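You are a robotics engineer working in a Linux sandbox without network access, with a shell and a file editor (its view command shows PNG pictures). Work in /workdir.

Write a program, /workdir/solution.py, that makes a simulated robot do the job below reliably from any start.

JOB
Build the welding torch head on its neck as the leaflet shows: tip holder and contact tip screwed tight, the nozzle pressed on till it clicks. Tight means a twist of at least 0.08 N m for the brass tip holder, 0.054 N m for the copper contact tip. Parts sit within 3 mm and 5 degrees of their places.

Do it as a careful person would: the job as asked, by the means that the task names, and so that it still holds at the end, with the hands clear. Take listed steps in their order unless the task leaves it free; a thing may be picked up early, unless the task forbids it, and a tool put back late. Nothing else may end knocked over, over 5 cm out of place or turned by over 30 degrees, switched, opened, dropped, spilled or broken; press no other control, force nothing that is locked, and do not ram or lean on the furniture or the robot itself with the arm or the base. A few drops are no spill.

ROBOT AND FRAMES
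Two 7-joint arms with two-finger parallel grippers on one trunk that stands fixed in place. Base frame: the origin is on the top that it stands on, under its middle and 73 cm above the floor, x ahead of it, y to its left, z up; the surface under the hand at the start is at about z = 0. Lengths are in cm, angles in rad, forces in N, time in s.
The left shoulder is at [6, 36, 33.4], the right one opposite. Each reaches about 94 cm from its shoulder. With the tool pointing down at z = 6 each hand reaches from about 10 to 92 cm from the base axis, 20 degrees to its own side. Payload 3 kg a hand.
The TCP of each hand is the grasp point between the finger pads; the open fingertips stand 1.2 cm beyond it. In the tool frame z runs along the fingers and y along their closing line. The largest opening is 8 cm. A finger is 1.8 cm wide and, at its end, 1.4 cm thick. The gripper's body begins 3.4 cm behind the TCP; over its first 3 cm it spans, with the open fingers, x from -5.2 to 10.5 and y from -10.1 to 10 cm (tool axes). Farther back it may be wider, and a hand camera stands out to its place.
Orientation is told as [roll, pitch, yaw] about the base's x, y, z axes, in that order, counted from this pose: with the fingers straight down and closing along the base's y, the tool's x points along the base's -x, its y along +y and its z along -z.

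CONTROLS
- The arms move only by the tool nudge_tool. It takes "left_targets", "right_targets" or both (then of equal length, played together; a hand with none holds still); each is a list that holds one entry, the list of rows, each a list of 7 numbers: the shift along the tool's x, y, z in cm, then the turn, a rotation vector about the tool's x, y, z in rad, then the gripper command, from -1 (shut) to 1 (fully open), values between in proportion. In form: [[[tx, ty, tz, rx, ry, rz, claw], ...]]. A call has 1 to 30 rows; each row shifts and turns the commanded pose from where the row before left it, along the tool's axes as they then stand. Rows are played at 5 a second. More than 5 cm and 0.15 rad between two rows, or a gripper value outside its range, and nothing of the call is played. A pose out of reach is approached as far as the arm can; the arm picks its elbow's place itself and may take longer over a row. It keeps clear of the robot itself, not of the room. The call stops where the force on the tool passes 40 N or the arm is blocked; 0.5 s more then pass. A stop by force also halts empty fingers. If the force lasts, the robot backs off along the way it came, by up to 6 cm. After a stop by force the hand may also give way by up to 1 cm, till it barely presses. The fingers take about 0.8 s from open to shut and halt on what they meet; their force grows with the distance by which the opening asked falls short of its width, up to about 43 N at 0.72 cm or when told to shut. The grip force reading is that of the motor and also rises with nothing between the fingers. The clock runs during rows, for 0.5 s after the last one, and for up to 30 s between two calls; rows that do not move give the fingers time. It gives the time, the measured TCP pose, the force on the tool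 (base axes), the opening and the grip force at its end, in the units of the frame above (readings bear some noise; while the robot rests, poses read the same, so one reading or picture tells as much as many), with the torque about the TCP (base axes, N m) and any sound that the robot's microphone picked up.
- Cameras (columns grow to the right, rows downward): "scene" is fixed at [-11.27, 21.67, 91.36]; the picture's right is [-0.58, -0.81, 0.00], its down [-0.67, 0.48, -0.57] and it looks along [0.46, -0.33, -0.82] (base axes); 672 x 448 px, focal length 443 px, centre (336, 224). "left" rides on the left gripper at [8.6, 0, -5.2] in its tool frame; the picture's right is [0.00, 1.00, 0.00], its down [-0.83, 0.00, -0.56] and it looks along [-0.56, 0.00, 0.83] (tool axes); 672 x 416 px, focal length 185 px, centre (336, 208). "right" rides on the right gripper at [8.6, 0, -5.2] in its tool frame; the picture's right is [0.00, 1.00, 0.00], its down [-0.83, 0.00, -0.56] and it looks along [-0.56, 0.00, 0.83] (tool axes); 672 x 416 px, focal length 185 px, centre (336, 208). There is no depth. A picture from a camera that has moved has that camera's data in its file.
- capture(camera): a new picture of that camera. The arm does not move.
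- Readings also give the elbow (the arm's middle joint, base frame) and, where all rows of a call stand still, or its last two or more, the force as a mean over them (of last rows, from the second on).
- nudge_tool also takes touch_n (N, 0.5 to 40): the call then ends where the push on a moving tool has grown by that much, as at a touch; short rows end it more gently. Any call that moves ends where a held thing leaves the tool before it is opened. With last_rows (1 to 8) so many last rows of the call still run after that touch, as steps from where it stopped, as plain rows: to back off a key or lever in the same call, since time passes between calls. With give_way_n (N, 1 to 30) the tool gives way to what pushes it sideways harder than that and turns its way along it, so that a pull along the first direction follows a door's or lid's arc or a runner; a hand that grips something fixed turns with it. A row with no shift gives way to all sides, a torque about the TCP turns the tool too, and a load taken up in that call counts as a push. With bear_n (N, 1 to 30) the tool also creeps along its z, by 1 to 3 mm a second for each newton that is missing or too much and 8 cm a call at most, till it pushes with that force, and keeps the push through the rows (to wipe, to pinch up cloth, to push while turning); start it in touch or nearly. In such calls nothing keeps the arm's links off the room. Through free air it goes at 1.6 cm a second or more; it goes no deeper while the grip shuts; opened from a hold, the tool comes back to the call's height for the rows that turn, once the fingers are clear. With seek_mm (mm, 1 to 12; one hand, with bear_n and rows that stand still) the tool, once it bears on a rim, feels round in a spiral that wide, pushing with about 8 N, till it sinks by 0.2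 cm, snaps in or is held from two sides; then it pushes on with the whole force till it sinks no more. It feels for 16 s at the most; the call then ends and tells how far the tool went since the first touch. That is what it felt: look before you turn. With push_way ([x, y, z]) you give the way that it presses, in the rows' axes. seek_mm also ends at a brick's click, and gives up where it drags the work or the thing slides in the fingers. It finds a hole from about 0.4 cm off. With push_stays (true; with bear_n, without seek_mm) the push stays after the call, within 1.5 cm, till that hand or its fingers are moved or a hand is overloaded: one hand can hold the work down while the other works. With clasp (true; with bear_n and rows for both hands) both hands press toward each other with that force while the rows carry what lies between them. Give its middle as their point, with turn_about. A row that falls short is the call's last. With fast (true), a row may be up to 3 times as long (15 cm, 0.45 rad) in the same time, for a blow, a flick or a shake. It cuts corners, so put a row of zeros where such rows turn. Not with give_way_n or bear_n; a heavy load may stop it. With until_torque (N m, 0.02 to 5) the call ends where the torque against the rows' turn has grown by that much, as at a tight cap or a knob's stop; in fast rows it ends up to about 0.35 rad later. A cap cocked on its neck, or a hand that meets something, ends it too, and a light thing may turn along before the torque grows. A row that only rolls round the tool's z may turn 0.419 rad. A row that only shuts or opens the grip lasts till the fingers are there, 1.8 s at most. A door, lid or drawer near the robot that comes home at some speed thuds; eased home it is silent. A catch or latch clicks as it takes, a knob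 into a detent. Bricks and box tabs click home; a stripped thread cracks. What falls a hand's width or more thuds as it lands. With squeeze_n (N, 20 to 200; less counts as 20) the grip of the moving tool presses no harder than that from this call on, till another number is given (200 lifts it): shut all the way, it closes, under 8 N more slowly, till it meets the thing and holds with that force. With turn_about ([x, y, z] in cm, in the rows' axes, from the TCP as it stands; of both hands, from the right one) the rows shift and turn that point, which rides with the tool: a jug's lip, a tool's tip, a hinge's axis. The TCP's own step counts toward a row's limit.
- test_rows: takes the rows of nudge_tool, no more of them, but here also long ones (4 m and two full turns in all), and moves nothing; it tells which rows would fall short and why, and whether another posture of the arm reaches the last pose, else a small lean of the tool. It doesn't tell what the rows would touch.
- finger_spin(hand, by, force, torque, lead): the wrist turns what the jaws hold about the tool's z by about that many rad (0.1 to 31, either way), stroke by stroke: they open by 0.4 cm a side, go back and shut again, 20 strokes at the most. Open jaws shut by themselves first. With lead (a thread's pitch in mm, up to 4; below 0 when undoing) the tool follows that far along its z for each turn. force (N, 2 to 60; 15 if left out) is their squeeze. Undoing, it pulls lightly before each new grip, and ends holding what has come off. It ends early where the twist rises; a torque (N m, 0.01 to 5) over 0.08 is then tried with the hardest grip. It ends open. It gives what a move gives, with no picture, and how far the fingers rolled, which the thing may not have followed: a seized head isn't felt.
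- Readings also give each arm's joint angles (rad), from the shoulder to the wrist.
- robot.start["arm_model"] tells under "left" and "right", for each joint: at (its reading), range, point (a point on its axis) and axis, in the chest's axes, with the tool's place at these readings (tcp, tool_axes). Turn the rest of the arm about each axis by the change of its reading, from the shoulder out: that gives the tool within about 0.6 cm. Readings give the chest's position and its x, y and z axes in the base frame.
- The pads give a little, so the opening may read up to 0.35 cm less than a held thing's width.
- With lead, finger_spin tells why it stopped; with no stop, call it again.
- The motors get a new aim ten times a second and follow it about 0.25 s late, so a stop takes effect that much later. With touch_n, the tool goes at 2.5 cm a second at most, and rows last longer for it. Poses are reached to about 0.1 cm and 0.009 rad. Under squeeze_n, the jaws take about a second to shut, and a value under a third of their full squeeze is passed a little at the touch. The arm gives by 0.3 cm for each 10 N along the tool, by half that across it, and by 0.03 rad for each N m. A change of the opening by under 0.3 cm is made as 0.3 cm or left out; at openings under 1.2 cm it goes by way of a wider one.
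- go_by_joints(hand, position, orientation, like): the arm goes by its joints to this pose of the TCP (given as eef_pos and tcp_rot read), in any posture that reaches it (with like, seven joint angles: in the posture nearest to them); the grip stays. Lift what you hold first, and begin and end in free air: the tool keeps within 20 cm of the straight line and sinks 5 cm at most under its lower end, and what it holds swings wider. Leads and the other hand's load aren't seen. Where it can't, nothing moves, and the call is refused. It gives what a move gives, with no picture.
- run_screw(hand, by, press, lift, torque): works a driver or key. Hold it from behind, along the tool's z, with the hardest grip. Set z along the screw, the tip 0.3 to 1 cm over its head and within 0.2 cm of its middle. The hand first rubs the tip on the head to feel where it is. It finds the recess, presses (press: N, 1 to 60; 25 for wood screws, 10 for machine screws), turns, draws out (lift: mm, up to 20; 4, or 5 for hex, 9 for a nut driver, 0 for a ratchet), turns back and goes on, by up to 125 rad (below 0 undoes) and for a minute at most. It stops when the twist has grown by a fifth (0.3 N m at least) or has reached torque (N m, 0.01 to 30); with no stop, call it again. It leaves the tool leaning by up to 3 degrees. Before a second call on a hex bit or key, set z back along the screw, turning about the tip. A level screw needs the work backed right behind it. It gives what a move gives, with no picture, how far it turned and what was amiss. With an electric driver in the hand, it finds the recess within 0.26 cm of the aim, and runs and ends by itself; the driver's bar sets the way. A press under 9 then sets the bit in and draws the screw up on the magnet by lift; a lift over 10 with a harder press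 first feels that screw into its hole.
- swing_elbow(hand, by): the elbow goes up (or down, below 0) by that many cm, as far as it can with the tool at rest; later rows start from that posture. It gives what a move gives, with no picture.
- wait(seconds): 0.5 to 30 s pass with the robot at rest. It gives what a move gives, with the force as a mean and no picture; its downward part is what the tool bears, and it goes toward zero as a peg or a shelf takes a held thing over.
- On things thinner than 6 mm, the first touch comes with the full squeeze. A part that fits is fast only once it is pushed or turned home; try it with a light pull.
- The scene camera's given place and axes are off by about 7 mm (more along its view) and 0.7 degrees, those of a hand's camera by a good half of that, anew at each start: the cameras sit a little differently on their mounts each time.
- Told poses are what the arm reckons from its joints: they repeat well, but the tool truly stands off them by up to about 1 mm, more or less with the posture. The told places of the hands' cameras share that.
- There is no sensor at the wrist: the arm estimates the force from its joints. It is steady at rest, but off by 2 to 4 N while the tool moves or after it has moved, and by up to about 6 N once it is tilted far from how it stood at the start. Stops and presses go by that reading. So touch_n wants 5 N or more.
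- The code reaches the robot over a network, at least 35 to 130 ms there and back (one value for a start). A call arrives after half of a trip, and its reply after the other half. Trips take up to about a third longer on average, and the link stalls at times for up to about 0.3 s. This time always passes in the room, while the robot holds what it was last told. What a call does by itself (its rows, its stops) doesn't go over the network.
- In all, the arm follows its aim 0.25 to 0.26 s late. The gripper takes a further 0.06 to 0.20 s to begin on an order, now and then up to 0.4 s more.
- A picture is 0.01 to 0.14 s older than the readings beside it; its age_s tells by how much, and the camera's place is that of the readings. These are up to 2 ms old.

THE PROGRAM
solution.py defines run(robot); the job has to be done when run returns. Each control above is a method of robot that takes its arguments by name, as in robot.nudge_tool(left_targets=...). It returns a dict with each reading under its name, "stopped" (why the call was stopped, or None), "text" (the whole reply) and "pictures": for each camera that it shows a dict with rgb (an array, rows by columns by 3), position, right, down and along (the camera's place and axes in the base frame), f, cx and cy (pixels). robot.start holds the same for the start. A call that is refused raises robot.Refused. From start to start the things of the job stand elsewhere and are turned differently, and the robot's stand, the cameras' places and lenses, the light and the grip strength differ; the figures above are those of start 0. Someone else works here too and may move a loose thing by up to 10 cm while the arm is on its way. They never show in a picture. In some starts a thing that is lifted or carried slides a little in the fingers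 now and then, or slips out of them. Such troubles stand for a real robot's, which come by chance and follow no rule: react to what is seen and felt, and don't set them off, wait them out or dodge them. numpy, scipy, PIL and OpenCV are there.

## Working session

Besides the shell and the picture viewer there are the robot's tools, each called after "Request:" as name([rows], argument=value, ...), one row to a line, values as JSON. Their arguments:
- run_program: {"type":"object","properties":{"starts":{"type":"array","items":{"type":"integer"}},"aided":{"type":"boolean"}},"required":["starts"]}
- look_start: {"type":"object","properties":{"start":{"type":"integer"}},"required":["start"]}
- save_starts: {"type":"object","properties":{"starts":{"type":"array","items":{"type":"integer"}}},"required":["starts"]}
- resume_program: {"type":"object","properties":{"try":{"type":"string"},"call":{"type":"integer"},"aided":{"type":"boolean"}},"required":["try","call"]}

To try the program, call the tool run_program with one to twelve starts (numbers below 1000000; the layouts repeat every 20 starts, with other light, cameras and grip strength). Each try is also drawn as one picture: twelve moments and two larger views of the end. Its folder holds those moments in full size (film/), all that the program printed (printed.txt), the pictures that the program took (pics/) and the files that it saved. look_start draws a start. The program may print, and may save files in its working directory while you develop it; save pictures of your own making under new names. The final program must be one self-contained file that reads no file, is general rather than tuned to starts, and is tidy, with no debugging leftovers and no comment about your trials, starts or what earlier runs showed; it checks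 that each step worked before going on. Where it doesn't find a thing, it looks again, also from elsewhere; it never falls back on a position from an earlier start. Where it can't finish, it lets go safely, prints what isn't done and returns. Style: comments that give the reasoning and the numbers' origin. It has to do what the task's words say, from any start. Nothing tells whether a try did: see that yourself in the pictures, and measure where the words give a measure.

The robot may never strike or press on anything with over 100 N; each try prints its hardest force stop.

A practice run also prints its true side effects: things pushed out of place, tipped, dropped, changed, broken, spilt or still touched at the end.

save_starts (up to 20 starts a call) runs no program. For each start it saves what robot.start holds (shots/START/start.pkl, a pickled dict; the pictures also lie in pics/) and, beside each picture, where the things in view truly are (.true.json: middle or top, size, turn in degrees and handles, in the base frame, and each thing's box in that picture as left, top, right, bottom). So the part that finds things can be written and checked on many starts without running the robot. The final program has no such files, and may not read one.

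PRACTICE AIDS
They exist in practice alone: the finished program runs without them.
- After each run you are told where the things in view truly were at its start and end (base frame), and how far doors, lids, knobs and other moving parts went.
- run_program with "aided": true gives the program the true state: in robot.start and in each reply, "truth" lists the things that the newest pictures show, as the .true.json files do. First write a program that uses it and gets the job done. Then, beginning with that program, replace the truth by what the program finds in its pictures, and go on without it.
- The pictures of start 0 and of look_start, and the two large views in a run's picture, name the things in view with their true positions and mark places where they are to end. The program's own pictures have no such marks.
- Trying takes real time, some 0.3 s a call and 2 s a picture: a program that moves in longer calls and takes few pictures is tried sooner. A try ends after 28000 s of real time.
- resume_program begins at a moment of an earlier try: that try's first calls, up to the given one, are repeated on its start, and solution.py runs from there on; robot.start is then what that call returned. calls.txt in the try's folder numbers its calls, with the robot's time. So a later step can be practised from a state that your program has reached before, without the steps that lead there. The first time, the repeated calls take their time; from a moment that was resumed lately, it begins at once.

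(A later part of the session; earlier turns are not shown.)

```bash
cd /workdir && cat src/45_room.py src/48_joints.py
```

```text
# ---------------------------------------------------------------- the bench and what stands on it

CELL = 0.2  # cm to a cell of the maps
BENCH = np.stack(np.meshgrid(np.arange(-4, 60, CELL), np.arange(-50, 50, CELL), [0.0], indexing="ij"), -1)[:, :, 0]
# The neck's stand as boxes round the neck's foot, y toward the gas pipe: plate, post, clamp, pipe.
STAND = np.array([((-3.5, -3.9, 0), (3.5, 8.4, 0.7)), ((-2, -3.1, 0), (2, -1.2, 3.2)),
                  ((-1.65, -3.05, 0), (1.65, 1.9, 5.05)), ((-0.8, 1.9, 0), (0.8, 8.2, 3.4))])
PLATE = STAND[0, 1, 2]
SCREWS = np.array([(x, y, 0.55) for x in (-2.7, 2.7) for y in (-3.1, 7.6)])  # the plate's, 0.8 cm across
RACK = np.array([(-2, -2.5, 0), (2, 2.5, 1.2)])
SLEEVE = Shape("neck's sleeve", None, [(0, 1.24), (0.45, 1.24), (0.45, 0.98), (1.95, 0.98)], (0, 0), 5.05)
# The leaflet stands like an easel, 42 cm wide and 26.5 cm high; its face leans back by this much.
LEAN = 0.58
WALL = 66.0  # the hands stay short of this; the wall behind the bench is some 70 cm ahead
# The robot's own fixed parts as balls (x, y, z, radius): the arms' feet, and the mast between
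# them with its foot and bracket.
ROBOT = np.array([(5, y, z, 10) for y in (-36, 36) for z in range(0, 45, 4)] + [(1, 0, z, 3) for z in range(10, 60, 2)]
                 + [(0, 0, 0, 5.5), (0, 0, 3, 5.5), (0, 0, 6, 5.5), (5, 0, 9, 3.8)], float)


def top_view(view, z):
    """A picture redrawn on the level plane at height z, and where that plane is in sight."""
    points = BENCH + z * UP
    return sample(view.rgb, view.project(points)), view.sees(points)


def agreed(maps):
    """The mean of (values, in sight) maps over the views; nil where fewer than two see a place."""
    count = sum(seen.astype(int) for _, seen in maps)
    return (sum(values * seen for values, seen in maps) / np.maximum(count, 1) * (count >= 2)).astype(np.float32)


def peaks(values, blur, count):
    """The bench places of a map's highest peaks, after a blur of so many cm."""
    values = cv2.GaussianBlur(values, (0, 0), blur / CELL)
    tops = (values == ndimage.maximum_filter(values, int(4 * blur / CELL))) & (values > 0.15 * values.max())
    return BENCH[tops][np.argsort(-values[tops])[:count]]


def box_surface(low, high, spacing):
    """Points on the faces of a box."""
    points = grid(*[np.linspace(a, b, int((b - a) / spacing) + 2) for a, b in zip(low, high)])
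    return points[np.any(np.isclose(points, low) | np.isclose(points, high), 1)]


def balls(points, radius):
    return np.column_stack([points, np.broadcast_to(radius, len(points))])


def extent(p, R, boxes):
    """The lowest and the highest coordinates of a hand's boxes in the base frame."""
    middles, halves = p + boxes.mean(1) @ R.T, (boxes[:, 1] - boxes[:, 0]) / 2 @ np.abs(R.T)
    return (middles - halves).min(0), (middles + halves).max(0)


def clearance(p, R, boxes, obstacles):
    """How far a hand's boxes are from the balls, the wall and, fingers apart, the bench."""
    local = R.T @ (obstacles[:, :3] - p).T
    gaps = np.maximum(np.maximum(boxes[:, 0, :, None] - local, local - boxes[:, 1, :, None]), 0)
    nearest = np.min(np.sqrt(np.sum(gaps ** 2, 1).min(0)) - obstacles[:, 3], initial=99)
    low, high = extent(p, R, boxes[2:])
    return min(nearest, low[2] - 0.3, WALL - high[0])


def balls_of(solid, margin=0.1):
    """A solid as rings of small balls."""
    shape = solid.shape
    s, angle = grid(np.linspace(0.01, shape.length - 0.01, int(shape.length / 0.4) + 2), np.arange(12) * np.pi / 6).T
    u, v = across(solid.axis)
    out = np.outer(np.cos(angle), u) + np.outer(np.sin(angle), v)
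    return balls(solid.point(s) + np.interp(s - shape.length / 2, shape.s, shape.r)[:, None] * out, margin)


def find_rectangle(views, box, coloured):
    """The best match, from 0 to 1, of a box's top to a colour, with its middle and its yaw."""
    values = agreed([(coloured(rgb), seen) for rgb, seen in (top_view(view, box[1, 2]) for view in views)])
    cells, matches = grid(*[np.arange(-45, 46) * CELL] * 2, [0.0]), []
    for yaw in np.radians(np.arange(0, 180, 2)):
        outside = np.max((np.abs(cells @ turn(yaw * UP)) - (box[1] - box[0]) / 2)[:, :2], 1).reshape(91, 91)
        # The colour just inside the edge and not just outside; the middle may be covered.
        weights = np.float32(-outside * np.exp(-(outside / 0.8) ** 2))
        match = cv2.filter2D(values, -1, weights / weights[weights > 0].sum())
        matches.append((match.max(), BENCH.reshape(-1, 3)[match.argmax()], yaw))
    return max(matches, key=lambda match: match[0])


def find_rack(views):
    """The middle and axes of the empty rack for contact tips, or None."""
    match, middle, yaw = find_rectangle(
        views, RACK, lambda rgb: np.clip(np.minimum(warmth(rgb), 0.1 - warmth(rgb)) / 0.025, 0, 1))
    return (middle, turn(yaw * UP)) if match > 0.45 else None


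def find_stand(views):
    """The neck and the axes of its stand, or None. The neck is near one end of the blue plate."""
    low, high = STAND[0]
    _, middle, yaw = find_rectangle(views, STAND[0], lambda rgb: np.clip(-warmth(rgb) / 0.12, 0, 1))
    found = []
    for axes in (turn(yaw * UP), turn((yaw + np.pi) * UP)):
        guess = Solid(NECK, middle - axes @ [0, (low[1] + high[1]) / 2, 0] + 8.0 * UP, UP)
        found.append((*search([guess], views, grid(*[np.arange(-0.8, 0.81, 0.1)] * 2, [0.0]))[0], axes))
    score, neck, axes = max(found, key=lambda entry: entry[0])
    return (refine(neck, views, np.eye(3), [0.2, 0.2] + [1e-3] * 4), axes) if score > 0.4 else None


def leaflet_face(views, details, before, half):
    """The face of a leaflet 4 to 30 cm beyond a place, judged `half` cm to each side: a point on its
    foot, and axes with x level into it; or None. Only on the true face does its print look alike
    from all places: by 1.1 to 3.5, against 0.6 at most where there is none."""
    face = grid(np.arange(1, 20, 0.5), np.arange(-half, half + 0.1, 0.5)) @ [[LEAN, 0, 1], [0, 1, 0]]
    feet, matches = before + np.outer(np.arange(4, 30, 0.25), heading(0)), []
    for yaw in np.radians(np.arange(-20, 20.1, 1.0)):
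        points = feet[:, None] + face @ turn(yaw * UP).T
        seen = np.array([sample(detail, view.project(points)) for view, detail in zip(views, details)])
        energy = np.sum(seen ** 2, (0, 2))
        likeness = (np.sum(seen.sum(0) ** 2, 1) - energy) / (energy + 0.1 * len(face))
        matches.append((likeness.max(), feet[likeness.argmax()], turn(yaw * UP)))
    likeness, foot, axes = max(matches, key=lambda match: match[0])
    return (foot, axes) if likeness > 0.85 else None


def leaflet_middle(views, foot, axes):
    """Along its foot, the paper is brighter than the bench from all places; beyond its ends it isn't."""
    feet, paper = foot + np.outer(np.arange(-45, 45, 0.25), axes[:, 1]), []
    face = feet[:, None] + np.outer(np.arange(0.5, 6, 0.5), axes @ [LEAN, 0, 1])
    for view in views:
        lit, bench = (sample(view.rgb, view.project(at)).mean(-1) for at in (face, face * [1, 1, 0] - 5 * axes[:, 0]))
        paper.append(np.where(view.sees(face).all(1), np.percentile(lit, 75, axis=1) - np.median(bench, 1), np.inf))
    paper = np.tanh(np.nan_to_num(np.min(paper, 0), posinf=0) / 15)
    aside = np.abs(np.arange(-25, 25.1, 0.25))
    return feet[np.correlate(paper, np.where(aside < 21, 1 / 21, -1 / 4), "valid").argmax() + len(aside) // 2]


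def find_leaflets(views, neck):
    """The (middle of the foot, axes, half width) of the leaflet behind the neck, and of the
    neighbours' beside it, which are taken to fill the row; nothing if the first doesn't show."""
    details = []
    for view in views:
        grey = view.rgb.mean(2)
        detail = cv2.GaussianBlur(grey, (0, 0), 1.5) - cv2.GaussianBlur(grey, (0, 0), 5)
        details.append(np.pad((np.tanh(detail / 10) * view.unscreened())[1:-1, 1:-1], 1))
    rough = leaflet_face(views, details, neck.at * [1, 1, 0], 10)
    if not rough:
        return []
    before = np.array([neck.at[0], leaflet_middle(views, *rough)[1], 0])
    own = leaflet_face(views, details, before, 20)
    others = [leaflet_face(views, details, before + [0, y, 0], 10) for y in (-53, 53)]
    return [(*own, 21.0)] + [(*other, 28.0) for other in others if other] if own else []


def find_clutter(views, known):
    """The map's cells under other work: broad dark or coloured patches that are not `known`."""
    odd = agreed([((np.ptp(rgb, axis=2) > 0.26 * rgb.max(2)) | (rgb.mean(2) < 64), seen)
                  for rgb, seen in (top_view(view, 0.5) for view in views)])
    disc = cv2.getStructuringElement(cv2.MORPH_ELLIPSE, (21, 21))  # wider than any part or tape
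    broad = cv2.morphologyEx(np.uint8((odd > 0.45) & ~known), cv2.MORPH_OPEN, disc)
    return ndimage.binary_fill_holes(cv2.morphologyEx(broad, cv2.MORPH_CLOSE, disc, iterations=2))


def resting_poses(shape, place):
    """The ways a part can rest on the bench at a place: on either end, or on its side."""
    steps = 36 if shape.length > 5 else 24
    axes = [UP, -UP] + [heading(2 * np.pi * i / steps) for i in range(steps)]
    if shape.reversible:
        axes = axes[:1] + axes[2:2 + steps // 2]
    return [Solid(shape, place + UP * (shape.length / 2 if axis[2] else shape.radius), axis) for axis in axes]


def cells_at(values, points):
    return ndimage.map_coordinates(np.float32(values), (points - BENCH[0, 0]).reshape(-1, 3).T[:2] / CELL, order=1)


def standing_out(solid, values):
    """How much higher a map is on a part than a little way outside it."""
    inside = solid.at + 0.8 * (balls_of(solid)[:, :3] - solid.at)
    rim = np.array([heading(angle) for angle in np.arange(12) * np.pi / 6]) * (solid.shape.radius + 1.1)
    outside = solid.point([0.2, solid.shape.length - 0.2])[:, None] + rim
    return np.clip(cells_at(values, inside).mean() - max(np.percentile(cells_at(values, outside), 70), 0), 0, 1)


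def best_resting_pose(shape, place, floors, views, span, blur):
    """The (score, solid) that fits best within `span` of a place, on a floor at one of these heights."""
    steps = np.linspace(-span, span, 13)
    ranked = [solid for _, solid in search(resting_poses(shape, place), views[:3], grid(steps, steps, floors), blur)]
    # Blur takes more from a standing part, whose mouth lies close inside its outline.
    fitted = [refine(solid, views, np.eye(3), [0.3, 0.3, 0.2, 0.1, 0.1, 0.15], (2 * blur, 2, 1.5))
              for rank, solid in enumerate(ranked) if rank < 3 or solid.axis[2]]
    return search(fitted, views)[0]


def find_part(shape, views, allowed, floors):
    """Where a part may lie, as (score, solid): at the patches of its finish, the pose whose
    outline fits best. The true part scores 0.6 to 0.9."""
    values = agreed([(shape.finish.shows(rgb), seen)
                     for rgb, seen in (top_view(view, shape.radius + 0.3) for view in views)])
    values = ndimage.grey_closing(values, 5)  # over a bore's dark mouth
    blur, found = (shape.radius + shape.length / 2) / 3, []
    # Less the surroundings' share, so that large things of the same finish don't count.
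    for place in peaks((values - cv2.GaussianBlur(values, (0, 0), 3 * blur / CELL)) * allowed, blur, 9):
        seeing = sorted((view for view in views if view.sees(place + UP)),
                        key=lambda view: np.linalg.norm(view.at - place))
        score, solid = best_resting_pose(shape, place, floors(place), seeing, 0.15 * shape.length + 0.4, 1.5)
        if shape.finish.mix or cells_at(allowed, solid.at) > 0.5:  # a leaflet's foot looks like a pale part
            found.append((score * (0.4 + 0.6 * standing_out(solid, values)), solid))
    return found


class Room:
    """What the hands must keep clear of, as small balls, and what blocks the cameras' sight."""

    def __init__(self):
        self.neck, self.boards = None, []
        self.loose = {}  # where each part that is still to be fitted was last seen
        self.built = []  # the parts on the neck
        self.doubted = {shape: [] for shape in PARTS}  # places where a closer look didn't show it

    def survey(self, views):
        """Find the things that stay; false if the neck or the leaflet doesn't show."""
        stand = find_stand(views)
        leaflets = stand and find_leaflets(views, stand[0])
        if not leaflets:
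            return False
        self.place_stand(*stand)
        things, covered = [ROBOT], np.zeros(BENCH.shape[:2], bool)
        for foot, axes, half in leaflets:
            face = np.array([[(0, -half, -1), (1, half, 31)]])
            self.boards.append((foot, frame(axes @ [LEAN, 0, 1], axes[:, 0]), face))
            local = (BENCH - foot) @ axes
            covered |= (local[..., 0] > -0.2) & (np.abs(local[..., 1]) < half)
            # The face and the easel's two ends. The radii are margins for how well each thing was
            # found; there is none at the leaflet's foot, where a part may lie.
            back, y, z = grid(np.arange(0.8, 18), np.linspace(0.3 - half, half - 0.3, int(2 * half)), range(27)).T
            shell = np.column_stack([back + LEAN * z, y, z])[(back < 1) | (np.abs(y) > half - 0.5)]
            things.append(balls(foot + shell @ axes.T, np.interp(shell[:, 2], [1, 4], [0.7, 1.4])))
        clutter = find_clutter(views, self.at_plate(BENCH) | covered)
        things += [balls(BENCH[::5, ::5][clutter[::5, ::5]] + z * UP, 0.7) for z in (1, 3, 5, 7)]  # up to 7 cm high
        self.open_bench = ~covered & ~ndimage.binary_dilation(clutter, np.ones((3, 3)), 12)
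        for x, y, _, radius in ROBOT[ROBOT[:, 2] == 0]:
            self.open_bench &= np.hypot(BENCH[..., 0] - x, BENCH[..., 1] - y) > radius + 1.5
        rack = find_rack(views)
        if rack:
            self.open_bench &= np.any(np.abs((BENCH - rack[0]) @ rack[1]) > RACK[1] + 0.3, -1)
            things.append(balls(rack[0] + box_surface(*RACK, 0.6) @ rack[1].T, 0.4))
        self.fixed = np.vstack(things)
        return True

    def place_stand(self, neck, axes):
        """With a margin of 0.15 cm, but hardly any on top, where a part may lie."""
        base, margin = np.r_[neck.at[:2], 0], [0.1, 0.1, 0]
        self.neck, self.stand = neck, (base, axes)
        things = [balls(base + box_surface(low - margin, high + margin, 0.4) @ axes.T, 0.05) for low, high in STAND]
        things += [balls(base + SCREWS @ axes.T, 0.45), balls_of(self.on_neck(SLEEVE)), balls_of(self.on_neck(NECK))]
        self.stand_balls = np.vstack(things)

    def at_plate(self, places):
        """Which places are on the stand's plate, or within 1.5 cm of it."""
        local = ((places - self.stand[0]) @ self.stand[1])[..., :2]
        return np.all((local > STAND[0, 0, :2] - 1.5) & (local < STAND[0, 1, :2] + 1.5), -1)

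    def floors(self, place):
        return [0.0, PLATE] if self.at_plate(place) else [0.0]

    def locate(self, views, least=0.45):
        """Look for loose parts that score this much; the ones most easily told go first, and then
        claim their places."""
        allowed = self.open_bench.copy()
        for shape in (DIFFUSER, HOLDER, TIP, NOZZLE, RING):
            if shape not in self.built:
                found = [(score - 0.15 * sum(np.linalg.norm(solid.at - at) < 1.5 for at in self.doubted[shape]), solid)
                         for score, solid in find_part(shape, views, allowed, self.floors) if score > least]
                if found:
                    self.loose[shape] = max(found, key=lambda pair: pair[0])[1]
            if shape in self.loose:
                spine = self.loose[shape].point(np.linspace(0, shape.length, 9))
                allowed &= np.linalg.norm((BENCH[:, :, None] - spine)[..., :2], axis=-1).min(2) > shape.radius + 0.3

    def on_neck(self, shape, neck=None):
        """A shape at its seat."""
        return Solid(shape, np.r_[(neck or self.neck).at[:2], shape.seat + shape.length / 2], UP)

    @property
    def top(self):
        return max(shape.seat + shape.length for shape in [NECK] + self.built)

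    def screens(self):
        if not self.neck:
            return []
        column = [(-0.7, -0.7, 0), (0.7, 0.7, max(shape.seat + shape.length for shape in [SLEEVE] + self.built))]
        return [(*self.stand, np.r_[STAND[1:], [column]])] + self.boards

    def obstacles(self, near, but=None):
        """The balls within a hand's size of a place, less those of one part."""
        solids = [self.on_neck(shape) for shape in self.built] + list(self.loose.values())
        found = np.vstack([self.fixed, self.stand_balls]
                          + [balls_of(solid, 0.2) for solid in solids if solid.shape is not but])
        return found[np.linalg.norm(found[:, :3] - near, axis=1) < 32]

    def clearance(self, p, R, opening, held=None):
        """How far a hand at this pose, with what it holds, is from touching anything."""
        boxes = gripper_boxes(opening)
        if held:
            half = np.abs(held.axis) * held.shape.length / 2 + np.sqrt(np.abs(1 - held.axis ** 2)) * held.shape.radius
            boxes = np.r_[boxes, [(held.at - half, held.at + half)]]
        if not self.neck:  # till the survey, all that is known is that the leaflets stand far out
            return min(WALL - extent(p, R, boxes)[1][0], p[2] - (27 if p[0] > 40 else 15))
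        return clearance(p, R, boxes, self.obstacles(p, held and held.shape))


# ---------------------------------------------------------------- the arm's joints

class Joints:
    """One arm's kinematics, from the model that the robot gives. Postures come in batches."""

    def __init__(self, start, hand):
        model = start["arm_model"][hand]
        chest, origin = np.array(start["chest axes"]).T, np.array(start["chest position"])
        self.rest, self.range = np.array(model["at"]), np.array(model["range"])
        self.points = np.array(model["point"]) @ chest.T + origin
        self.axes = unit(np.array(model["axis"]) @ chest.T)
        self.tcp = chest @ model["tcp"] + origin
        self.tool = turn(rotvec_of(chest @ np.array(model["tool_axes"]).T))
        self.shoulder = self.points[0]

    def forward(self, q):
        """The TCP, the tool's axes, and a point and the axis of each joint."""
        turns = turn(((q - self.rest)[..., None] * self.axes).reshape(-1, 3)).reshape(-1, 7, 3, 3)
        R, shift = np.tile(np.eye(3), (len(q), 1, 1)), np.zeros((len(q), 3))
        points, axes = np.empty((2, len(q), 7, 3))
        for i in range(7):
            points[:, i], axes[:, i] = R @ self.points[i] + shift, R @ self.axes[i]
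            R = R @ turns[:, i]
            shift = points[:, i] - R @ self.points[i]
        return R @ self.tcp + shift, R @ self.tool, points, axes

    def solve(self, p, R, q, lean):
        """Newton's method from postures q, with the elbow `lean` cm to the left of the upright
        plane through shoulder and wrist (None: as it is). Returns the postures and which of
        them reach the pose."""
        left = unit(np.cross(UP, p - 20 * R[:, 2] - self.shoulder))
        if lean is None:
            lean = (self.forward(q)[2][:, 3] - self.shoulder) @ left
        for _ in range(30):
            at, tool, points, axes = self.forward(q)
            miss = np.column_stack([(p - at) / 30, rotvec_of(R @ tool.transpose(0, 2, 1)),
                                    (lean - (points[:, 3] - self.shoulder) @ left) / 30])
            elbow = np.cross(axes, points[:, 3:4] - points) @ left * (np.arange(7) < 3)
            J = np.concatenate([np.cross(axes, at[:, None] - points) / 30, axes, elbow[..., None] / 30], 2)
            step = np.linalg.solve(J @ J.transpose(0, 2, 1) + 1e-3 * np.eye(7), J @ miss[..., None])[..., 0]
            q = q + step / np.maximum(1, 2 * np.abs(step).max(1, keepdims=True))
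            q = np.clip(q, self.range[:, 0] + 0.08, self.range[:, 1] - 0.08)
            if np.abs(step).max() < 1e-3:
                break
        return q, np.linalg.norm(miss[:, :6], axis=1) < 3e-3

    def postures(self, p, R, near):
        """Postures that reach a pose, the easiest first: joints mid-range, elbow upright, and
        not far from `near`."""
        out = p - 20 * R[:, 2] - self.shoulder  # the wrist lies 20 cm behind the TCP
        bearing = self.axes[0, 2] * np.arctan2(out[1], out[0])
        lean, roll = np.meshgrid([0.0, -7, 7, -14, 14], [-2.7, -0.8, 1.1])
        seeds = np.array([[bearing, 0.3, 0, 2.3, 0, 0.7, r] for r in roll.ravel()])
        q, reached = self.solve(p, R, seeds, lean.ravel())
        strain = (q - self.range.mean(1)) / np.ptp(self.range, axis=1) * 2
        cost = (np.sum(strain ** 8 + 0.02 * (q - near) ** 2, 1) + 0.1 * q[:, 2] ** 2
                + 0.3 * (lean.ravel() / 14) ** 2)
        found = []
        for i in np.argsort(cost):
            # With the upper arm twisted further, the arm can hardly get from one place to the next.
            if reached[i] and abs(q[i, 2]) < 1.3 and all(np.abs(q[i] - other).max() > 0.15 for other in found):
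                found.append(q[i])
        return found
```

```bash
cd /workdir && cat src/50_arm.py src/55_grasps.py
```

```text
# ---------------------------------------------------------------- moving an arm

class Trouble(Exception):
    """A step went wrong, in a way that a fresh attempt may mend."""


TRAVEL_Z = 21.0  # over the finished head (13.3) with 5 cm of nozzle out of the fingers
HIGH_Z = 35.0    # over the leaflets (26.5), also where a move by joints sinks its 5 cm
# At rest the hand is high out to its own side, and the shoulder's housing, which stands out
# along the second joint's axis, is turned away from the work. The way there leads through a
# tucked posture, so that the hand doesn't swing out toward the wall.
REST = np.array([-1.75, 0.1, 1.3, 1.9, -0.1, 1.28, -0.5])
TUCKED = np.array([-0.5, -0.5, 0.0, 2.35, 0.0, 1.28, -0.5])
STILL = [np.zeros(6)]  # a row without a move


def line(start, end, step, roll=0.0):
    """Poses along the straight line from one to another, `step` cm and 0.12 rad apart at most.
    The tool tilts and rolls the shortest way, and then rolls by `roll` more."""
    (p, R), (q, S) = start, end
    tilt = bend(R[:, 2], S[:, 2])
    tilt, roll = rotvec_of(tilt), rotvec_of((tilt @ R).T @ S) + [0, 0, roll]
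    n = int(np.ceil(max(np.linalg.norm(q - p) / step, np.linalg.norm(tilt + R @ roll) / 0.12, 1)))
    return [(p + t * (q - p), turn(t * tilt) @ R @ turn(t * roll)) for t in np.linspace(0, 1, n + 1)]


def rows_through(poses):
    return [np.r_[(q - p) @ R, rotvec_of(R.T @ S)] for (p, R), (q, S) in zip(poses, poses[1:])]


class Arm:
    """One arm with its gripper and camera."""

    def __init__(self, cell, hand):
        self.cell, self.hand = cell, hand
        self.joints = Joints(cell.robot.start, hand)
        self.side = np.sign(self.joints.shoulder[1])
        self.claw, self.aim = 1.0, (self.p, self.R)  # as last commanded
        self.mount, self.gain = None, None  # the camera's calibration
        self.neck = None  # where this arm's own readings put the neck
        self.held = None  # the Solid between the fingers, in the tool frame
        self.unreached = []  # poses that it has failed to get to

    def read(self, name):
        return np.array(self.cell.reply[f"{self.hand}_{name}"], float)

    @property
    def p(self):
        return self.read("eef_pos")

    @property
    def R(self):
        return Rotation.from_euler("xyz", self.read("tcp_rot")).as_matrix() @ TOOL_DOWN

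    @property
    def opening(self):
        return float(self.read("opening"))

    @property
    def resting(self):
        return np.abs(self.read("joint angles") - REST).max() < 0.4

    def roll_room(self):
        """How much farther the wrist can roll one way about the tool's z than the other."""
        q = self.read("joint angles")
        return (self.joints.range[6].mean() - q[6]) * (self.joints.forward(q[None])[3][0, 6] @ self.R[:, 2])

    def call(self, control, aim=None, **arguments):
        """Run a control, keep its readings, and return why it stopped, if it did.

        Rows count from the commanded pose, round which the tool scatters by about 0.05 cm. That
        pose is the call's `aim` if the tool got there, and otherwise where the tool is."""
        self.cell.reply = getattr(self.cell.robot, control)(**arguments)
        stopped = self.cell.reply["stopped"]
        there = aim and not stopped and np.linalg.norm(self.p - aim[0]) < 0.15 and angle_between(self.R, aim[1]) < 0.015
        self.aim = aim if there else (self.p, self.R)
        return stopped

    def targets(self, rows):
        return {f"{self.hand}_targets": [[[*map(float, row), self.claw] for row in rows]]}

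    def play(self, rows, **options):
        for i in range(0, len(rows), 30):
            p, R = self.aim
            for row in rows[i:i + 30]:
                p, R = p + R @ row[:3], R @ turn(row[3:])
            stopped = self.call("nudge_tool", (p, R), **self.targets(rows[i:i + 30]), **options)
            if stopped:
                return stopped
        return None

    def rows(self, p, R=None, step=3.0):
        """Rows along the straight line to a pose."""
        return rows_through(line(self.aim, (p, self.aim[1] if R is None else R), step))

    def follow(self, way):
        """Go through poses in free air; three still rows let the arm settle."""
        stopped = self.play(rows_through(way) + 3 * STILL)
        self.check_hold()
        if stopped or np.linalg.norm(self.p - way[-1][0]) > 0.4 or angle_between(self.R, way[-1][1]) > 0.04:
            raise Trouble(f"the {self.hand} hand did not get where it was sent")

    def move(self, p, R=None):
        self.follow(line(self.aim, (p, self.aim[1] if R is None else R), 3.0))

    def feel(self, p, R=None, force=7.0):
        """Go slowly toward a pose until something pushes back; true if it did.

        The force estimate wanders by up to 4 N on the move, so 7 N is a sure touch."""
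        return bool(self.play(self.rows(p, R, 0.3) + 2 * STILL, touch_n=force))

    def seek(self):
        """Feel round with the held part for a hole or a peg; true if it is then held sideways."""
        stopped = self.play(5 * STILL, bear_n=8, seek_mm=4, push_way=(-self.held.axis).tolist())
        return "held from two sides" in (stopped or "")

    def rise(self, z):
        """Straight up, as far as the arm can."""
        if self.p[2] < z - 1:
            self.play(self.rows(np.r_[self.aim[0][:2], z]) + STILL)
            self.check_hold()

    def jump(self, p, R, postures, checked=True):
        """Go by joints in the first of these postures whose way is clear; true if there was one."""
        now = self.read("joint angles")
        for q in postures:
            way = self.joints.forward(now + np.linspace(0, 1, 17)[:, None] * (q - now))[:2]
            # Where the joints' even way sinks more than 5 cm, the robot takes one of its own.
            if checked and (way[0][:, 2].min() < min(self.p[2], p[2]) - 5 or not self.is_clear(zip(*way))):
                continue
            try:
                stopped = self.call("go_by_joints", (p, R), hand=self.hand, position=p.tolist(), like=q.tolist(),
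                                    orientation=Rotation.from_matrix(R @ TOOL_DOWN).as_euler("xyz").tolist())
            except self.cell.robot.Refused:
                continue
            self.check_hold()
            if stopped:
                raise Trouble(f"the {self.hand} arm was stopped on its way")
            return True
        return False

    def take_posture(self, q):
        (p,), (R,), _, _ = self.joints.forward(q[None])
        for z in (TRAVEL_Z, HIGH_Z):
            self.rise(z)
            if self.jump(p, R, [q]):
                return
        # From high up and close in, any way that the robot may choose keeps off the bench and the wall.
        self.play(self.rows(np.r_[min(self.p[0], 30), self.p[1], HIGH_Z]))
        if not self.jump(p, R, [q], checked=False):
            self.move(p, R)

    def rest(self):
        """Out of the other arm's way and out of its pictures."""
        if not self.resting:
            self.take_posture(TUCKED)
            self.take_posture(REST)

    def postures(self, p, R, then):
        """The postures for a pose from which the arm can go on to the pose `then`."""
        postures = np.array(self.joints.postures(p, R, self.read("joint angles")))
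        return list(postures[self.joints.solve(*then, postures, None)[1]]) if len(postures) else []

    def test(self, poses):
        """What the robot says about a way through these poses; nothing moves."""
        return self.cell.robot.test_rows(**self.targets(rows_through([self.aim, *poses])))["text"]

    def reaches(self, p, R):
        """Whether the joints allow a pose and the way down to it, clear of the robot's own body."""
        if (any(np.linalg.norm(p - q) < 8 and angle_between(R, S) < 0.4 for q, S in self.unreached)
                or not self.postures(np.r_[p[:2], max(p[2], TRAVEL_Z)], R, (p, R))):
            return False
        self.cell.other(self).rest()
        return not any("no clear posture" in self.test([(p + z * UP, R)]) for z in (3.5, 0))

    def glide(self, p, R, then):
        """Go up, across and down in straight lines, no higher than need be, so that a part that
        slips out doesn't fall far; false if no such way is clear. The wrist may have to roll the
        long way round."""
        for z, roll in grid([5, 8, 11, 14, 17, TRAVEL_Z, HIGH_Z], [0, -2 * np.pi, 2 * np.pi]):
            start = np.r_[self.aim[0][:2], max(z, min(self.aim[0][2], p[2]))], self.aim[1]
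            end = np.r_[p[:2], max(z, p[2])], R
            level = line(start, end, 3.0, roll)
            sparse = line(self.aim, start, 7.0) + level[1::3] + line(end, then, 7.0)  # a test takes 30 rows
            if (len(level) < 52 and all(self.clearance(*pose) > 1.2 for pose in level)
                    and "every row is in reach" in self.test(sparse)):
                # A pose that comes twice is a row at rest, which keeps a corner from being cut.
                self.follow(line(self.aim, start, 3.0) + level + line(end, (p, R), 3.0))
                return True
        return False

    def swing(self, p, R, then):
        """Go by joints to above a pose, and glide down from there; false if no way is clear.

        Failing all else, the swing ends in the open, where it doesn't near the wall, and from
        where the hand can pass under the other arm's shoulder."""
        for over in (np.r_[p[:2], max(p[2], TRAVEL_Z)], np.r_[p[:2], HIGH_Z], np.array([26, p[1] / 2, HIGH_Z])):
            self.rise(over[2])
            if self.jump(over, R, self.postures(over, R, then)) and self.glide(p, R, then):
                return True
        return False

    def travel(self, p, R, then=None):
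        """Go to a pose, in a posture that also suits the pose `then`."""
        held, ways = self.held, [self.glide, self.swing] if self.held else [self.swing, self.glide]
        if self.resting:
            self.take_posture(TUCKED)
        try:
            if self.is_near(p, R):
                self.move(p, R)
            elif not any(way(p, R, then or (p, R)) for way in ways):
                self.take_posture(TUCKED)
                if not any(way(p, R, then or (p, R)) for way in ways):
                    raise Trouble(f"the {self.hand} arm finds no clear way")
        except Trouble:
            if self.held is held:  # a slip says nothing about the pose
                self.unreached.append((p, R))
            raise

    def is_near(self, p, R):
        """Whether a short straight move through free air leads to a pose."""
        return (np.linalg.norm(p - self.p) < 12 and angle_between(self.R, R) < 0.6
                and self.is_clear(line(self.aim, (p, R), 1.0)))

    def clearance(self, p, R):
        return self.cell.room.clearance(p, R, self.opening, self.held)

    def is_clear(self, way):
        """Whether a way keeps 2 cm from everything, or about as much as its ends do."""
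        room = [self.clearance(*pose) for pose in way]
        return min(room) >= min(2.0, room[0] - 0.3, room[-1] - 0.3)

    def set_opening(self, width):
        self.claw = float(np.clip(width / 4 - 1, -1, 1))
        self.play(STILL)

    def grip(self, solid):
        """Shut on a part, which the pads then centre and turn parallel to themselves."""
        shape, local = solid.shape, solid.into(self.p, self.R)
        endwise = abs(local.axis[1]) > 0.85
        self.claw = -1.0
        self.play(STILL, squeeze_n=25 if shape in (RING, DIFFUSER) else 40)  # the others are metal
        # The pads give, so the opening reads up to 0.35 cm short.
        if not -0.45 < self.opening - (shape.length if endwise else 2 * shape.radius) < 0.2:
            raise Trouble(f"the fingers did not close on the {shape.name}")
        self.held = Solid(shape, local.at * [1, 0, 1], unit(local.axis * ([0, 1, 0] if endwise else [1, 0, 1])))

    def let_go(self, spare=1.6):
        self.held = None
        self.set_opening(self.opening + spare)

    def check_hold(self):
        """Shut fingers close further once the part has left them."""
        if self.held and self.opening < 0.5:
            name, self.held = self.held.shape.name, None
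            raise Trouble(f"the {name} slipped out of the fingers")

    def picture(self):
        return self.cell.robot.capture(camera=self.hand)["pictures"][self.hand]

    def look(self):
        """A picture from the settled arm, with the camera placed by its own calibration."""
        at, axes = mounted(self.mount)
        hands = [(arm.p, arm.R, gripper_boxes(arm.opening)[:5 if arm is self else None]) for arm in self.cell.arms]
        return View(self.picture(), self.p + self.R @ at, self.R @ axes, hands + self.cell.room.screens(), self.gain)


# ---------------------------------------------------------------- choosing a grasp

class Grasp(NamedTuple):
    """A pose and an opening for the fingers, and what it is good for: "fit" (the part can go
    straight onto the neck), "pass" (to the other hand), "shift" (to a free place on the bench,
    and into a better pose) or "drag" (a fingertip draws it out of a corner, along `way`)."""
    purpose: str
    p: np.ndarray
    R: np.ndarray
    opening: float
    cost: float
    way: np.ndarray = None


FINGER_GAP = 0.13  # under the fingertips, which reach 1.2 cm beyond the TCP and are 1.8 cm wide


def standing(solid):
    return abs(solid.axis[2]) > 0.85


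def off_bench(grasp):
    sunk = FINGER_GAP - extent(grasp.p, grasp.R, gripper_boxes(grasp.opening)[:2])[0][2]
    return grasp._replace(p=grasp.p + UP * max(sunk, 0))


def grasps_from_above(solid):
    """A standing part by its upper end; in a tight place with the hand leaning, or higher up."""
    shape, upright = solid.shape, solid.axis[2] > 0
    height, up = (shape.top_grip, solid.axis) if upright else (shape.length - shape.top_grip, -solid.axis)
    pitches, yaws = np.radians([0, 10, -10, 20, -20, -25, 30, 40]), np.radians(np.arange(0, 360, 15))
    for pitch, higher, yaw in grid(pitches, [0, 0.4], yaws):
        R = frame(-up, -heading(yaw)) @ turn([0, pitch, 0])
        # The pads' lower ends, 0.7 cm beyond the TCP, stay on the part's axis.
        p = solid.point(height) - 0.7 * (up + R[:, 2]) + higher * up
        yield off_bench(Grasp("fit" if upright else "shift", p, R, 2 * shape.radius + 1.4, 4 * abs(pitch) + 2 * higher))


def side_grasp(solid, purpose, height, opening, skew=0.0, pitch=0.0, cost=0.0):
    """Over the point that far up a lying part. Without skew, the camera is at its bottom end."""
    over = unit(UP - solid.axis * solid.axis[2])
    R = turn(skew * over) @ frame(-over, -solid.axis) @ turn([0, pitch, 0])
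    reach = 1.2 * np.cos(pitch) + 0.9 * abs(np.sin(pitch))
    p = solid.point(height) + over * max(reach + FINGER_GAP - solid.shape.radius, 0)
    return off_bench(Grasp(purpose, p, R, opening, cost))


def passing_grasps(solid):
    if solid.shape.low_grip:
        for lying in (solid, solid.flipped())[:1 + solid.shape.reversible]:
            for spare, cost in ((1.6, 0.0), (1.0, 0.5)):
                yield side_grasp(lying, "pass", solid.shape.low_grip, 2 * solid.shape.radius + spare, cost=cost)


def shifting_grasps(solid):
    """Any hold on a lying part. One that is askew turns the part as the fingers close."""
    length, width = solid.shape.length, 2 * solid.shape.radius
    for pitch, flip in grid(np.radians([0, -10, 10, -20, 20, 30, 40]), [0, np.pi]):
        for share, skew in grid([0.5, 0.3, 0.7, 0.15, 0.85], np.radians([0, -12, 12, -24, 24])):
            yield side_grasp(solid, "shift", share * length, width + 1.0 + 2.2 * abs(skew), skew + flip, pitch,
                             abs(pitch) + 2 * abs(skew) + 3 * abs(share - 0.5))
        if length < 4:  # end to end; beside a wall, with only one half of the pads
            grasp = side_grasp(solid, "shift", length / 2, length + 1.0, np.pi / 2 + flip, pitch, abs(pitch) + 0.7)
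            for aside in (0.0, -0.3, 0.3, -0.55, 0.55):
                yield grasp._replace(p=grasp.p + aside * np.cross(UP, solid.axis), cost=grasp.cost + 2 * abs(aside))


def freedom(points, things):
    """The room for a hand round some places, up to 6 cm: the level gap to each thing, less its height."""
    gaps = np.linalg.norm((things[:, :3] - points[..., None, :])[..., :2], axis=-1) - things[:, 3]
    return min(np.min(gaps - np.minimum(things[:, 2], 5)), 6)


def dragging_grasps(solid, things):
    """A fingertip pressed on a part draws it along, as the pad grips better than the bench does.
    Across its axis a lying part rolls instead: half as far as the finger goes, and as far again
    along the fingertip, which limits the way. The tips of both shut fingers serve, or one open one."""
    shape, rolls, slides = solid.shape, not standing(solid), [0, -3, 3, -6, 6]
    along = unit(solid.axis * [1, 1, 0]) if rolls else heading(0)
    aside, spine = np.cross(UP, along), solid.point([0, shape.length / 2, shape.length])
    tops = (solid.point(np.array([0.5, 0.28, 0.72]) * shape.length) + shape.radius * UP if rolls
            else [solid.at + shape.length / 2 * UP])
    for yaw, pitch, finger in grid(np.radians(np.arange(0, 360, 30)), np.radians([0, -20, 20]), [0, -1, 1]):
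        if rolls and pitch and abs(np.sin(yaw)) > 0.1:
            continue  # the edge of a leaning fingertip has to lie across the part
        R = turn(yaw * UP) @ frame(-UP, -along) @ turn([0, pitch, 0])
        tip = R @ [-0.9 * np.sign(pitch), 4.65 * finger, 1.2]
        half = np.min([0.9, 0.7 if finger else 1.4] / (np.abs(aside @ R[:, :2]) + 1e-6)) - 0.25
        for top, begin in [(top, begin) for top in tops for begin in ((0, -half, half) if rolls else (0,))]:
            p = top + begin * aside - tip
            if clearance(p, R, gripper_boxes(8.0 * abs(finger)), things) > 0.05:
                for slide, far in grid(slides, [0, -half - begin, half - begin] if rolls else slides)[1:]:
                    gain = freedom(spine + slide * along + far * aside, things)
                    yield Grasp("drag", p, R, 8.0 * abs(finger), abs(pitch) + abs(finger) / 2 - gain,
                                slide * along + (1 + rolls) * far * aside)


def clear_grasps(solid, room):
    """Grasps at which the hand touches nothing else: the most useful kind first, and within a
    kind the easiest and roomiest."""
    things = room.obstacles(solid.at, solid.shape)

    def gap(grasp, shift=0.0):
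        return min(clearance(grasp.p + shift, grasp.R, gripper_boxes(grasp.opening), things), 1.5)

    for kind in [grasps_from_above] if standing(solid) else [passing_grasps, shifting_grasps]:
        clear = [grasp for grasp in kind(solid) if gap(grasp) > 0.05]
        yield from sorted(clear, key=lambda grasp: grasp.cost - gap(grasp))
    for grasp in sorted(dragging_grasps(solid, things), key=lambda grasp: grasp.cost):
        if all(gap(grasp, share * grasp.way) > 0.05 for share in np.linspace(1, 0, 7)):
            yield grasp


def follow(grasp, old, new):
    """A grasp moved level with the part, when a closer look has placed that better."""
    R = np.eye(3) if standing(old) else bend(unit(old.axis * [1, 1, 0]), unit(new.axis * [1, 1, 0]))
    return grasp._replace(p=np.r_[(new.at + R @ (grasp.p - old.at))[:2], grasp.p[2]], R=R @ grasp.R)


def free_places(held, room):
    """Poses at which a held part rests on the open bench, with room to take it from either end."""
    # The hand leans, as far as the bench lets it, so that the part lies level or stands. One that
    # would stand on its head, or a ring on its edge, is leant beyond its balance and left to topple.
    pitch = -((np.arctan2(held.axis[0], held.axis[2]) + np.pi / 4) % (np.pi / 2) - np.pi / 4)
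    if abs(held.axis[1]) > 0.85:
        pitch = 0.0
    elif abs(held.axis[0]) > 0.7 if held.shape is RING else held.axis[2] > 0.7 and not held.shape.reversible:
        pitch += 0.7
    lean = turn([0, np.clip(pitch, -0.3, 0.7), 0])
    height = -balls_of(held.out_of(np.zeros(3), TOOL_DOWN @ lean))[:, 2].min()
    # Nearer the robot than this, the arms get in each other's way.
    places = grid(np.arange(20, 39, 2.0), np.arange(-24, 25, 2.0), [0.0])
    places = places[(cells_at(ndimage.binary_erosion(room.open_bench, iterations=15), places) > 0.5)
                    & (np.hypot(places[:, 0] - 6, np.abs(places[:, 1]) - 36) > 26)]
    middle, hand = np.array([28, 0, 0]), gripper_boxes(6.0)
    things = room.obstacles(middle, held.shape)
    places = sorted(places, key=lambda place: 0.1 * np.linalg.norm(place - middle) - freedom(place, things))
    for least in (1.5, 0.3):
        for place in places:
            for yaw in (np.pi / 2, -np.pi / 2, 0.0, np.pi):
                R = down(yaw) @ lean
                p = off_bench(Grasp("shift", place - R @ held.at * [1, 1, 0] + height * UP, R, 6.0, 0.0)).p
                later = [clearance(place + 1.4 * UP, down(yaw + flip), hand, things) for flip in (0, np.pi)]
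                if clearance(p, R, hand, things) > 0.3 and min(later) > least:
                    yield p, R
```

```bash
cd /workdir && cat src/60_sight.py; sed -n 1,200p src/70_job.py
```

```text
# ---------------------------------------------------------------- close looks

def viewpoints(solid, room):
    """Poses of the open hand from which its camera sees a part, the nearest first; last those
    from which the view is flat, or the stand hides some of it."""
    along = 0.0 if standing(solid) else np.arctan2(solid.axis[1], solid.axis[0])
    yaws, second_best = along + np.radians([0, 180, 90, -90, 45, -45, 135, -135]), []
    for z, short, yaw in grid([5, 8, 11, 15, 20], [1, -3, 7], yaws):
        p, R = solid.at + z * UP - short * heading(yaw), down(yaw)
        hidden = np.any([behind(screen, p + R @ CAMERA_AT, balls_of(solid)[:, :3]) for screen in room.screens()], 0)
        if hidden.mean() < 0.6 and room.clearance(p, R, 8.0) > 1.5:
            if hidden.mean() < 0.1 and short < 7:
                yield p, R
            else:
                second_best.append((p, R))
    yield from second_best


def shows(view, solid):
    """Whether a picture agrees with a part being there; it does if it shows too little to tell."""
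    count = len(solid.edges(view)[0])
    steps = np.linspace(-0.3, 0.3, 7)
    return count < 25 or search([solid], [view], grid(steps, steps, [0.0]), 1.5)[0][0] * (count + 15) / count > 0.45


def wide_bore_votes(solid, views):
    """Above nil if the tip holder's bottom end shows the wide bore, or its top the narrow one.

    Outward from a dark mouth the picture brightens: 0.40 cm from the axis at the wide bore, 0.26 cm
    at the narrow one. From afar, blur makes the wide one look narrow, so near views count far more."""
    u, v = across(solid.axis)
    circle = np.array([np.cos(angle) * u + np.sin(angle) * v for angle in np.arange(24) * np.pi / 12])
    shifts = grid(*[np.linspace(-0.1, 0.1, 7)] * 2) @ [u, v]
    circles = shifts[:, None, None] + np.array([0.35, 0.45, 0.21, 0.31])[:, None, None] * circle
    votes = 0.0
    for sign, centre in zip((1, -1), solid.point([0, HOLDER.length])):
        facing = [view for view in views
                  if -sign * unit(view.at - centre) @ solid.axis > 0.45 and view.sees(centre + 0.6 * circle).all()]
        if facing:
            view = min(facing, key=lambda view: np.linalg.norm(view.at - centre))
            green = np.log(sample(view.rgb, view.project(centre + circles))[..., 1] + 3)
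            wide, narrow = np.median(green[:, 1::2] - green[:, ::2], 2).max(0)
            likeness = (wide - narrow) / (abs(wide) + abs(narrow) + 0.02)  # over 0.1 if wide, under -0.35 if not
            votes += sign * (likeness + 0.15) * (10 / np.linalg.norm(view.at - centre)) ** 8
    return votes


def settle(solid, views):
    """Refit a loose part to close views, the right way round."""
    shape, loosely = solid.shape, [0.2, 0.2, 0.2, 0.1, 0.1, 0.1]
    guesses = [solid, solid.flipped()] if shape in (TIP, NOZZLE) else [solid]
    # Only from the side does the tip's stub have another outline than its cone.
    square = [view for view in views if abs(unit(view.at - solid.at) @ solid.axis) < 0.4] or views
    solid = search([refine(guess, views, np.eye(3), loosely, (5, 3, 2, 1.5)) for guess in guesses], square)[0][1]
    # A part that is nearly level or upright on the bench or the plate is exactly so.
    axis = UP * np.sign(solid.axis[2]) if standing(solid) else unit(solid.axis * [1, 1, 0])
    height = shape.length / 2 if standing(solid) else shape.radius
    for floor in (0.0, PLATE):
        if axis @ solid.axis > np.cos(0.2) and abs(solid.at[2] - height - floor) < 0.3:
            resting = Solid(shape, np.r_[solid.at[:2], height + floor], axis)
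            solid = refine(resting, views, np.eye(3), [0.2, 0.2, 0.05, 1e-3, 1e-3, 0.1])
    if shape.reversible:
        return solid.flipped() if solid.axis[2] < -0.85 else solid
    return solid.flipped() if shape is HOLDER and wide_bore_votes(solid, views) < 0 else solid


def refit_held(solid, view, p, R):
    """A held part after a look by the hand that holds it.

    Between the pads it can only slide and swing. One camera can't tell a slide from a shift
    along the line of sight, so it is taken to have slid the way that its weight pulls, and only
    if that fits clearly better than any place within 0.12 cm of where it was."""
    steps = np.linspace(-0.12, 0.12, 7)
    stayed = search([solid], [view], grid(steps / 2, steps, [0.0]) @ view.axes.T)[0][0]
    fall = unit(R[:, 1] * R[2, 1] - UP)
    swings = [turn(angle * R[:, 1]) for angle in np.arange(-0.7, 0.71, 0.05)]
    guesses = [Solid(solid.shape, p + S @ (solid.at - p), S @ solid.axis) for S in swings]
    score, moved = search(guesses, [view], np.outer(np.arange(-0.3, 1.5, 0.05), fall))[0]
    if score < max(stayed + 0.08, 0.4):
        return solid
    return refine(moved, [view], frame(fall, R[:, 1]), [1e-3, 0.03, 0.2, 0.05, 1e-3, 1e-3])


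def wall_share(solid, view):
    """How much of the wall that an upright part turns to the camera has the part's colour."""
    shape, front = solid.shape, (view.at - solid.at)
    height, angle = grid(np.linspace(0.15, 0.85, 8) * shape.length, np.linspace(-0.7, 0.7, 7)).T
    out = np.array([heading(a) for a in angle + np.arctan2(front[1], front[0])])
    wall = solid.point(height) + np.interp(height - shape.length / 2, shape.s, shape.r)[:, None] * out
    rgb = sample(view.rgb, view.project(wall)[None])
    # What a pale part covers on the neck is brass, red or copper.
    like = shape.finish.shows(rgb) if shape.finish.mix else np.ptp(rgb, axis=-1) < 0.25 * rgb.max(-1)
    seen = view.sees(wall)
    return np.sum(like * seen) / max(seen.sum(), 1)


def find_on_neck(seated, views):
    """A part where it stands on the neck, at or above its seat; None if it doesn't show there."""
    score, solid = search([seated._replace(at=seated.at + lift * UP) for lift in np.arange(-0.3, 5.5, 0.1)],
                          views, grid([-0.1, 0, 0.1], [-0.1, 0, 0.1], [0.0]), 1.5)[0]
    solid = refine(solid, views, np.eye(3), [0.1, 0.1, 0.2, 0.02, 0.02, 1e-3])
    # Outline and colour add up to over 1.5 if it is there, and otherwise to under 1.
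    return solid if search([solid], views)[0][0] + np.mean([wall_share(solid, view) for view in views]) > 1.25 else None


# ---------------------------------------------------------------- the job

NADIR = frame([-0.56, 0, -0.83], np.array([-1.0, 0, 0]))  # the hand's camera looks straight down
# How far above its seat a part comes to rest when it is merely set on: a screw on its first
# thread, the nozzle on its spring.
STANDS_PROUD = {RING: 0.0, HOLDER: 0.5, DIFFUSER: 0.0, TIP: 0.45, NOZZLE: 1.05}
SEATED = 0.3  # the job's tolerance
THREADS = {HOLDER: (1.25, 0.08), TIP: (1.0, 0.054)}  # the pitch in mm, and the twist that counts as tight


class Cell:
    """The robot at its bench."""

    def __init__(self, robot):
        self.robot, self.reply = robot, robot.start
        self.room = Room()
        self.arms = [Arm(self, hand) for hand in ("left", "right")]
        self.surveys = 0
        self.fitter = None  # the arm that has brought the present part to the neck

    def other(self, arm):
        return self.arms[arm is self.arms[0]]

    def go(self, arm, p, R, then=None):
        """One arm works at a time; the other makes way."""
        self.other(arm).rest()
        arm.travel(p, R, then)

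    def arm_for(self, p, R):
        """The arm that reaches a pose: by choice one that is half stretched there, and at work already."""
        def effort(arm):
            return abs(np.linalg.norm((p - arm.joints.shoulder)[:2]) - 54) + 6 * arm.resting

        return next((arm for arm in sorted(self.arms, key=effort) if arm.reaches(p, R)), None)

    # -------- getting to know the bench

    def withdraw(self):
        """The hands start out over the leaflets, too near the wall to swing round."""
        for arm in self.arms:
            arm.play(arm.rows(np.r_[min(arm.p[0], 42), arm.p[1], HIGH_Z]) + 2 * STILL)
        self.park()

    def lookouts(self, arm):
        """Three poses high over the bench; each survey has other ones."""
        shift = np.array([(0, 0, 0), (-4, 9, 0), (-1, -9, 2)][self.surveys % 3])
        return [((place + shift) * [1, arm.side, 1], R)
                for place, R in (([24.0, -10, 30], NADIR), ([41.0, 4, 30], NADIR), ([38.0, 16, 30], down(0)))]

    def calibrate_camera(self, arm):
        """The fingers at three openings, and against two backgrounds, are the camera's target."""
        first, second, _ = self.lookouts(arm)
        self.go(arm, *first)
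        pictures = []
        for opening in (1.2, 4.0, 8.0):
            arm.set_opening(opening)
            pictures.append((arm.picture(), arm.opening))
        arm.move(*second)
        mount, share = calibrate(pictures + [(arm.picture(), arm.opening)])
        if share < 0.75:
            raise Trouble(f"the {arm.hand} camera does not show its fingers clearly")
        bench = pictures[-1][0]["rgb"][100:260, 150:520].reshape(-1, 3)
        arm.mount, arm.gain = mount, 128 / np.median(bench, 0)

    def survey(self):
        """Look over the whole bench with both cameras, and find the parts on it."""
        views, room = [], self.room
        try:
            for arm in sorted(self.arms, key=lambda arm: arm.resting):
                if arm.mount is None:
                    self.calibrate_camera(arm)
                for k, (p, R) in enumerate(self.lookouts(arm)):
                    if k == 0:
                        self.go(arm, p, R)
                        arm.set_opening(8.0)
                    else:
                        arm.move(p, R)
                    views.append(arm.look())
        finally:
            self.surveys += 1
        if not room.neck:
            if not room.survey(views):
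                raise Trouble("the neck or the leaflet does not show")
            for view in views:
                view.screens += room.screens()
        room.locate(views, 0.45 if self.surveys <= 3 else 0.3)  # in the end, a faint likeness is worth a close look

    def at_neck(self, arm, height, swing=0.0):
        """The hand straight over the neck, turned so that its wrist is at ease."""
        return (arm.neck or self.room.neck).point(height - NECK.seat), down(swing - 0.5 * arm.side)

    def measure_neck(self, arm):
        """An arm's readings are off by up to 1 mm, so each measures the neck for itself, in the
        posture in which it will work there. Views from three sides also give the height."""
        views = []
        self.go(arm, *self.at_neck(arm, 13.0))
        arm.set_opening(8.0)
        for swing in (-1.2, 1.2, 0.0):
            arm.move(*self.at_neck(arm, 13.0, swing))
            views.append(arm.look())
        steps = np.linspace(-0.4, 0.4, 9)
        score, neck = search([self.room.neck], views, grid(steps, steps, steps / 2))[0]
        if score < 0.4:
            raise Trouble("the neck does not show from close by")
        arm.neck = refine(neck, views, np.eye(3), [0.2, 0.2, 0.1, 1e-3, 1e-3, 1e-3])
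        self.room.place_stand(arm.neck, self.room.stand[1])  # from high up it was good to 0.2 cm only

    def prepare(self):
        if not self.room.neck:
            self.withdraw()
        while self.surveys < 3 and len(self.room.loose) < len(PARTS) or not self.room.neck:
            self.survey()
        for arm in sorted(self.arms, key=lambda arm: arm.resting):
            if not arm.neck:
                self.measure_neck(arm)

    # -------- picking a part up

    def lose(self, shape):
        """Someone has moved the part, or something else was taken for it."""
        self.room.doubted[shape].append(self.room.loose.pop(shape).at)
        raise Trouble(f"the {shape.name} is not where it was seen")

    def inspect(self, shape):
        """Find a part and look at it closely, one that lies from its ends and its side; returns the views."""
        room, views = self.room, []
        if shape not in room.loose:
            self.survey()
        if shape not in room.loose:
            raise Trouble(f"the {shape.name} does not show")
        for p, R in viewpoints(room.loose[shape], room):
            arm = all(view.axes[:, 0] @ R[:, 1] < 0.1 for view in views) and self.arm_for(p, R)
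            if arm:
                self.go(arm, p, R)
                arm.set_opening(8.0)
                views.append(arm.look())
                if len(views) == (2 if standing(room.loose[shape]) else 3):
                    break
        if not views:
            self.lose(shape)
        place = room.loose[shape].at * [1, 1, 0]
        score, solid = best_resting_pose(shape, place, room.floors(place), views, 0.9, 2.5)
        if score < 0.45 or not shows(views[-1], solid):
            self.lose(shape)
        room.loose[shape] = settle(solid, views)
        return views

    def look_again(self, arm, shape, views):
        """One more look at a loose part, which someone may have moved meanwhile."""
        views.append(arm.look())
        if not shows(views[-1], self.room.loose[shape]):
            self.lose(shape)
        self.room.loose[shape] = settle(self.room.loose[shape], views)
        return self.room.loose[shape]

    def choose_grasp(self, solid):
        for grasp in clear_grasps(solid, self.room):
            arm = self.arm_for(grasp.p, grasp.R)
            if arm:
                return arm, grasp
        del self.room.loose[solid.shape]
        raise Trouble(f"no hand can get at the {solid.shape.name}")

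    def straddle(self, shape, views):
        """Bring open fingers down round a part, looking on the way; returns the arm and its grasp."""
        for _ in range(4):
            solid = self.room.loose[shape]
            arm, grasp = self.choose_grasp(solid)
            self.go(arm, grasp.p + 3.5 * UP, grasp.R, then=(grasp.p, grasp.R))
            arm.set_opening(grasp.opening)
            seen = self.look_again(arm, shape, views)
            if seen.axis @ solid.axis < 0.9 or np.linalg.norm(seen.at - solid.at) > 0.25:
                continue
            solid, grasp = seen, follow(grasp, solid, seen)
            arm.move(grasp.p + 3.0 * UP, grasp.R)
            if grasp.purpose == "drag":
                return arm, grasp
            if arm.feel(grasp.p, grasp.R) and arm.p[2] > grasp.p[2] + 0.25:
                arm.unreached.append((grasp.p, grasp.R))
                raise Trouble(f"something is in the fingers' way at the {shape.name}")
            seen = self.look_again(arm, shape, views)
            if seen.axis @ solid.axis > 0.9:
                grasp = follow(grasp, solid, seen)
                arm.move(grasp.p, grasp.R)
                return arm, grasp
        self.lose(shape)

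    def pick(self, shape):
        """Take a part off the bench; returns the arm, and what its grasp is good for."""
        arm, grasp = self.straddle(shape, self.inspect(shape))
        solid = self.room.loose.pop(shape)
        if grasp.purpose != "drag":
            arm.grip(solid)
        elif arm.feel(grasp.p - 0.5 * UP):
            # After a touch the hand barely presses; 0.2 cm deeper it presses with some 5 N.
            deeper = arm.aim[0] - 0.2 * UP, arm.aim[1]
            arm.play(rows_through([arm.aim] + line(deeper, (deeper[0] + grasp.way, deeper[1]), 0.3)), touch_n=15)
        arm.rise(grasp.p[2] + 3.5)
```

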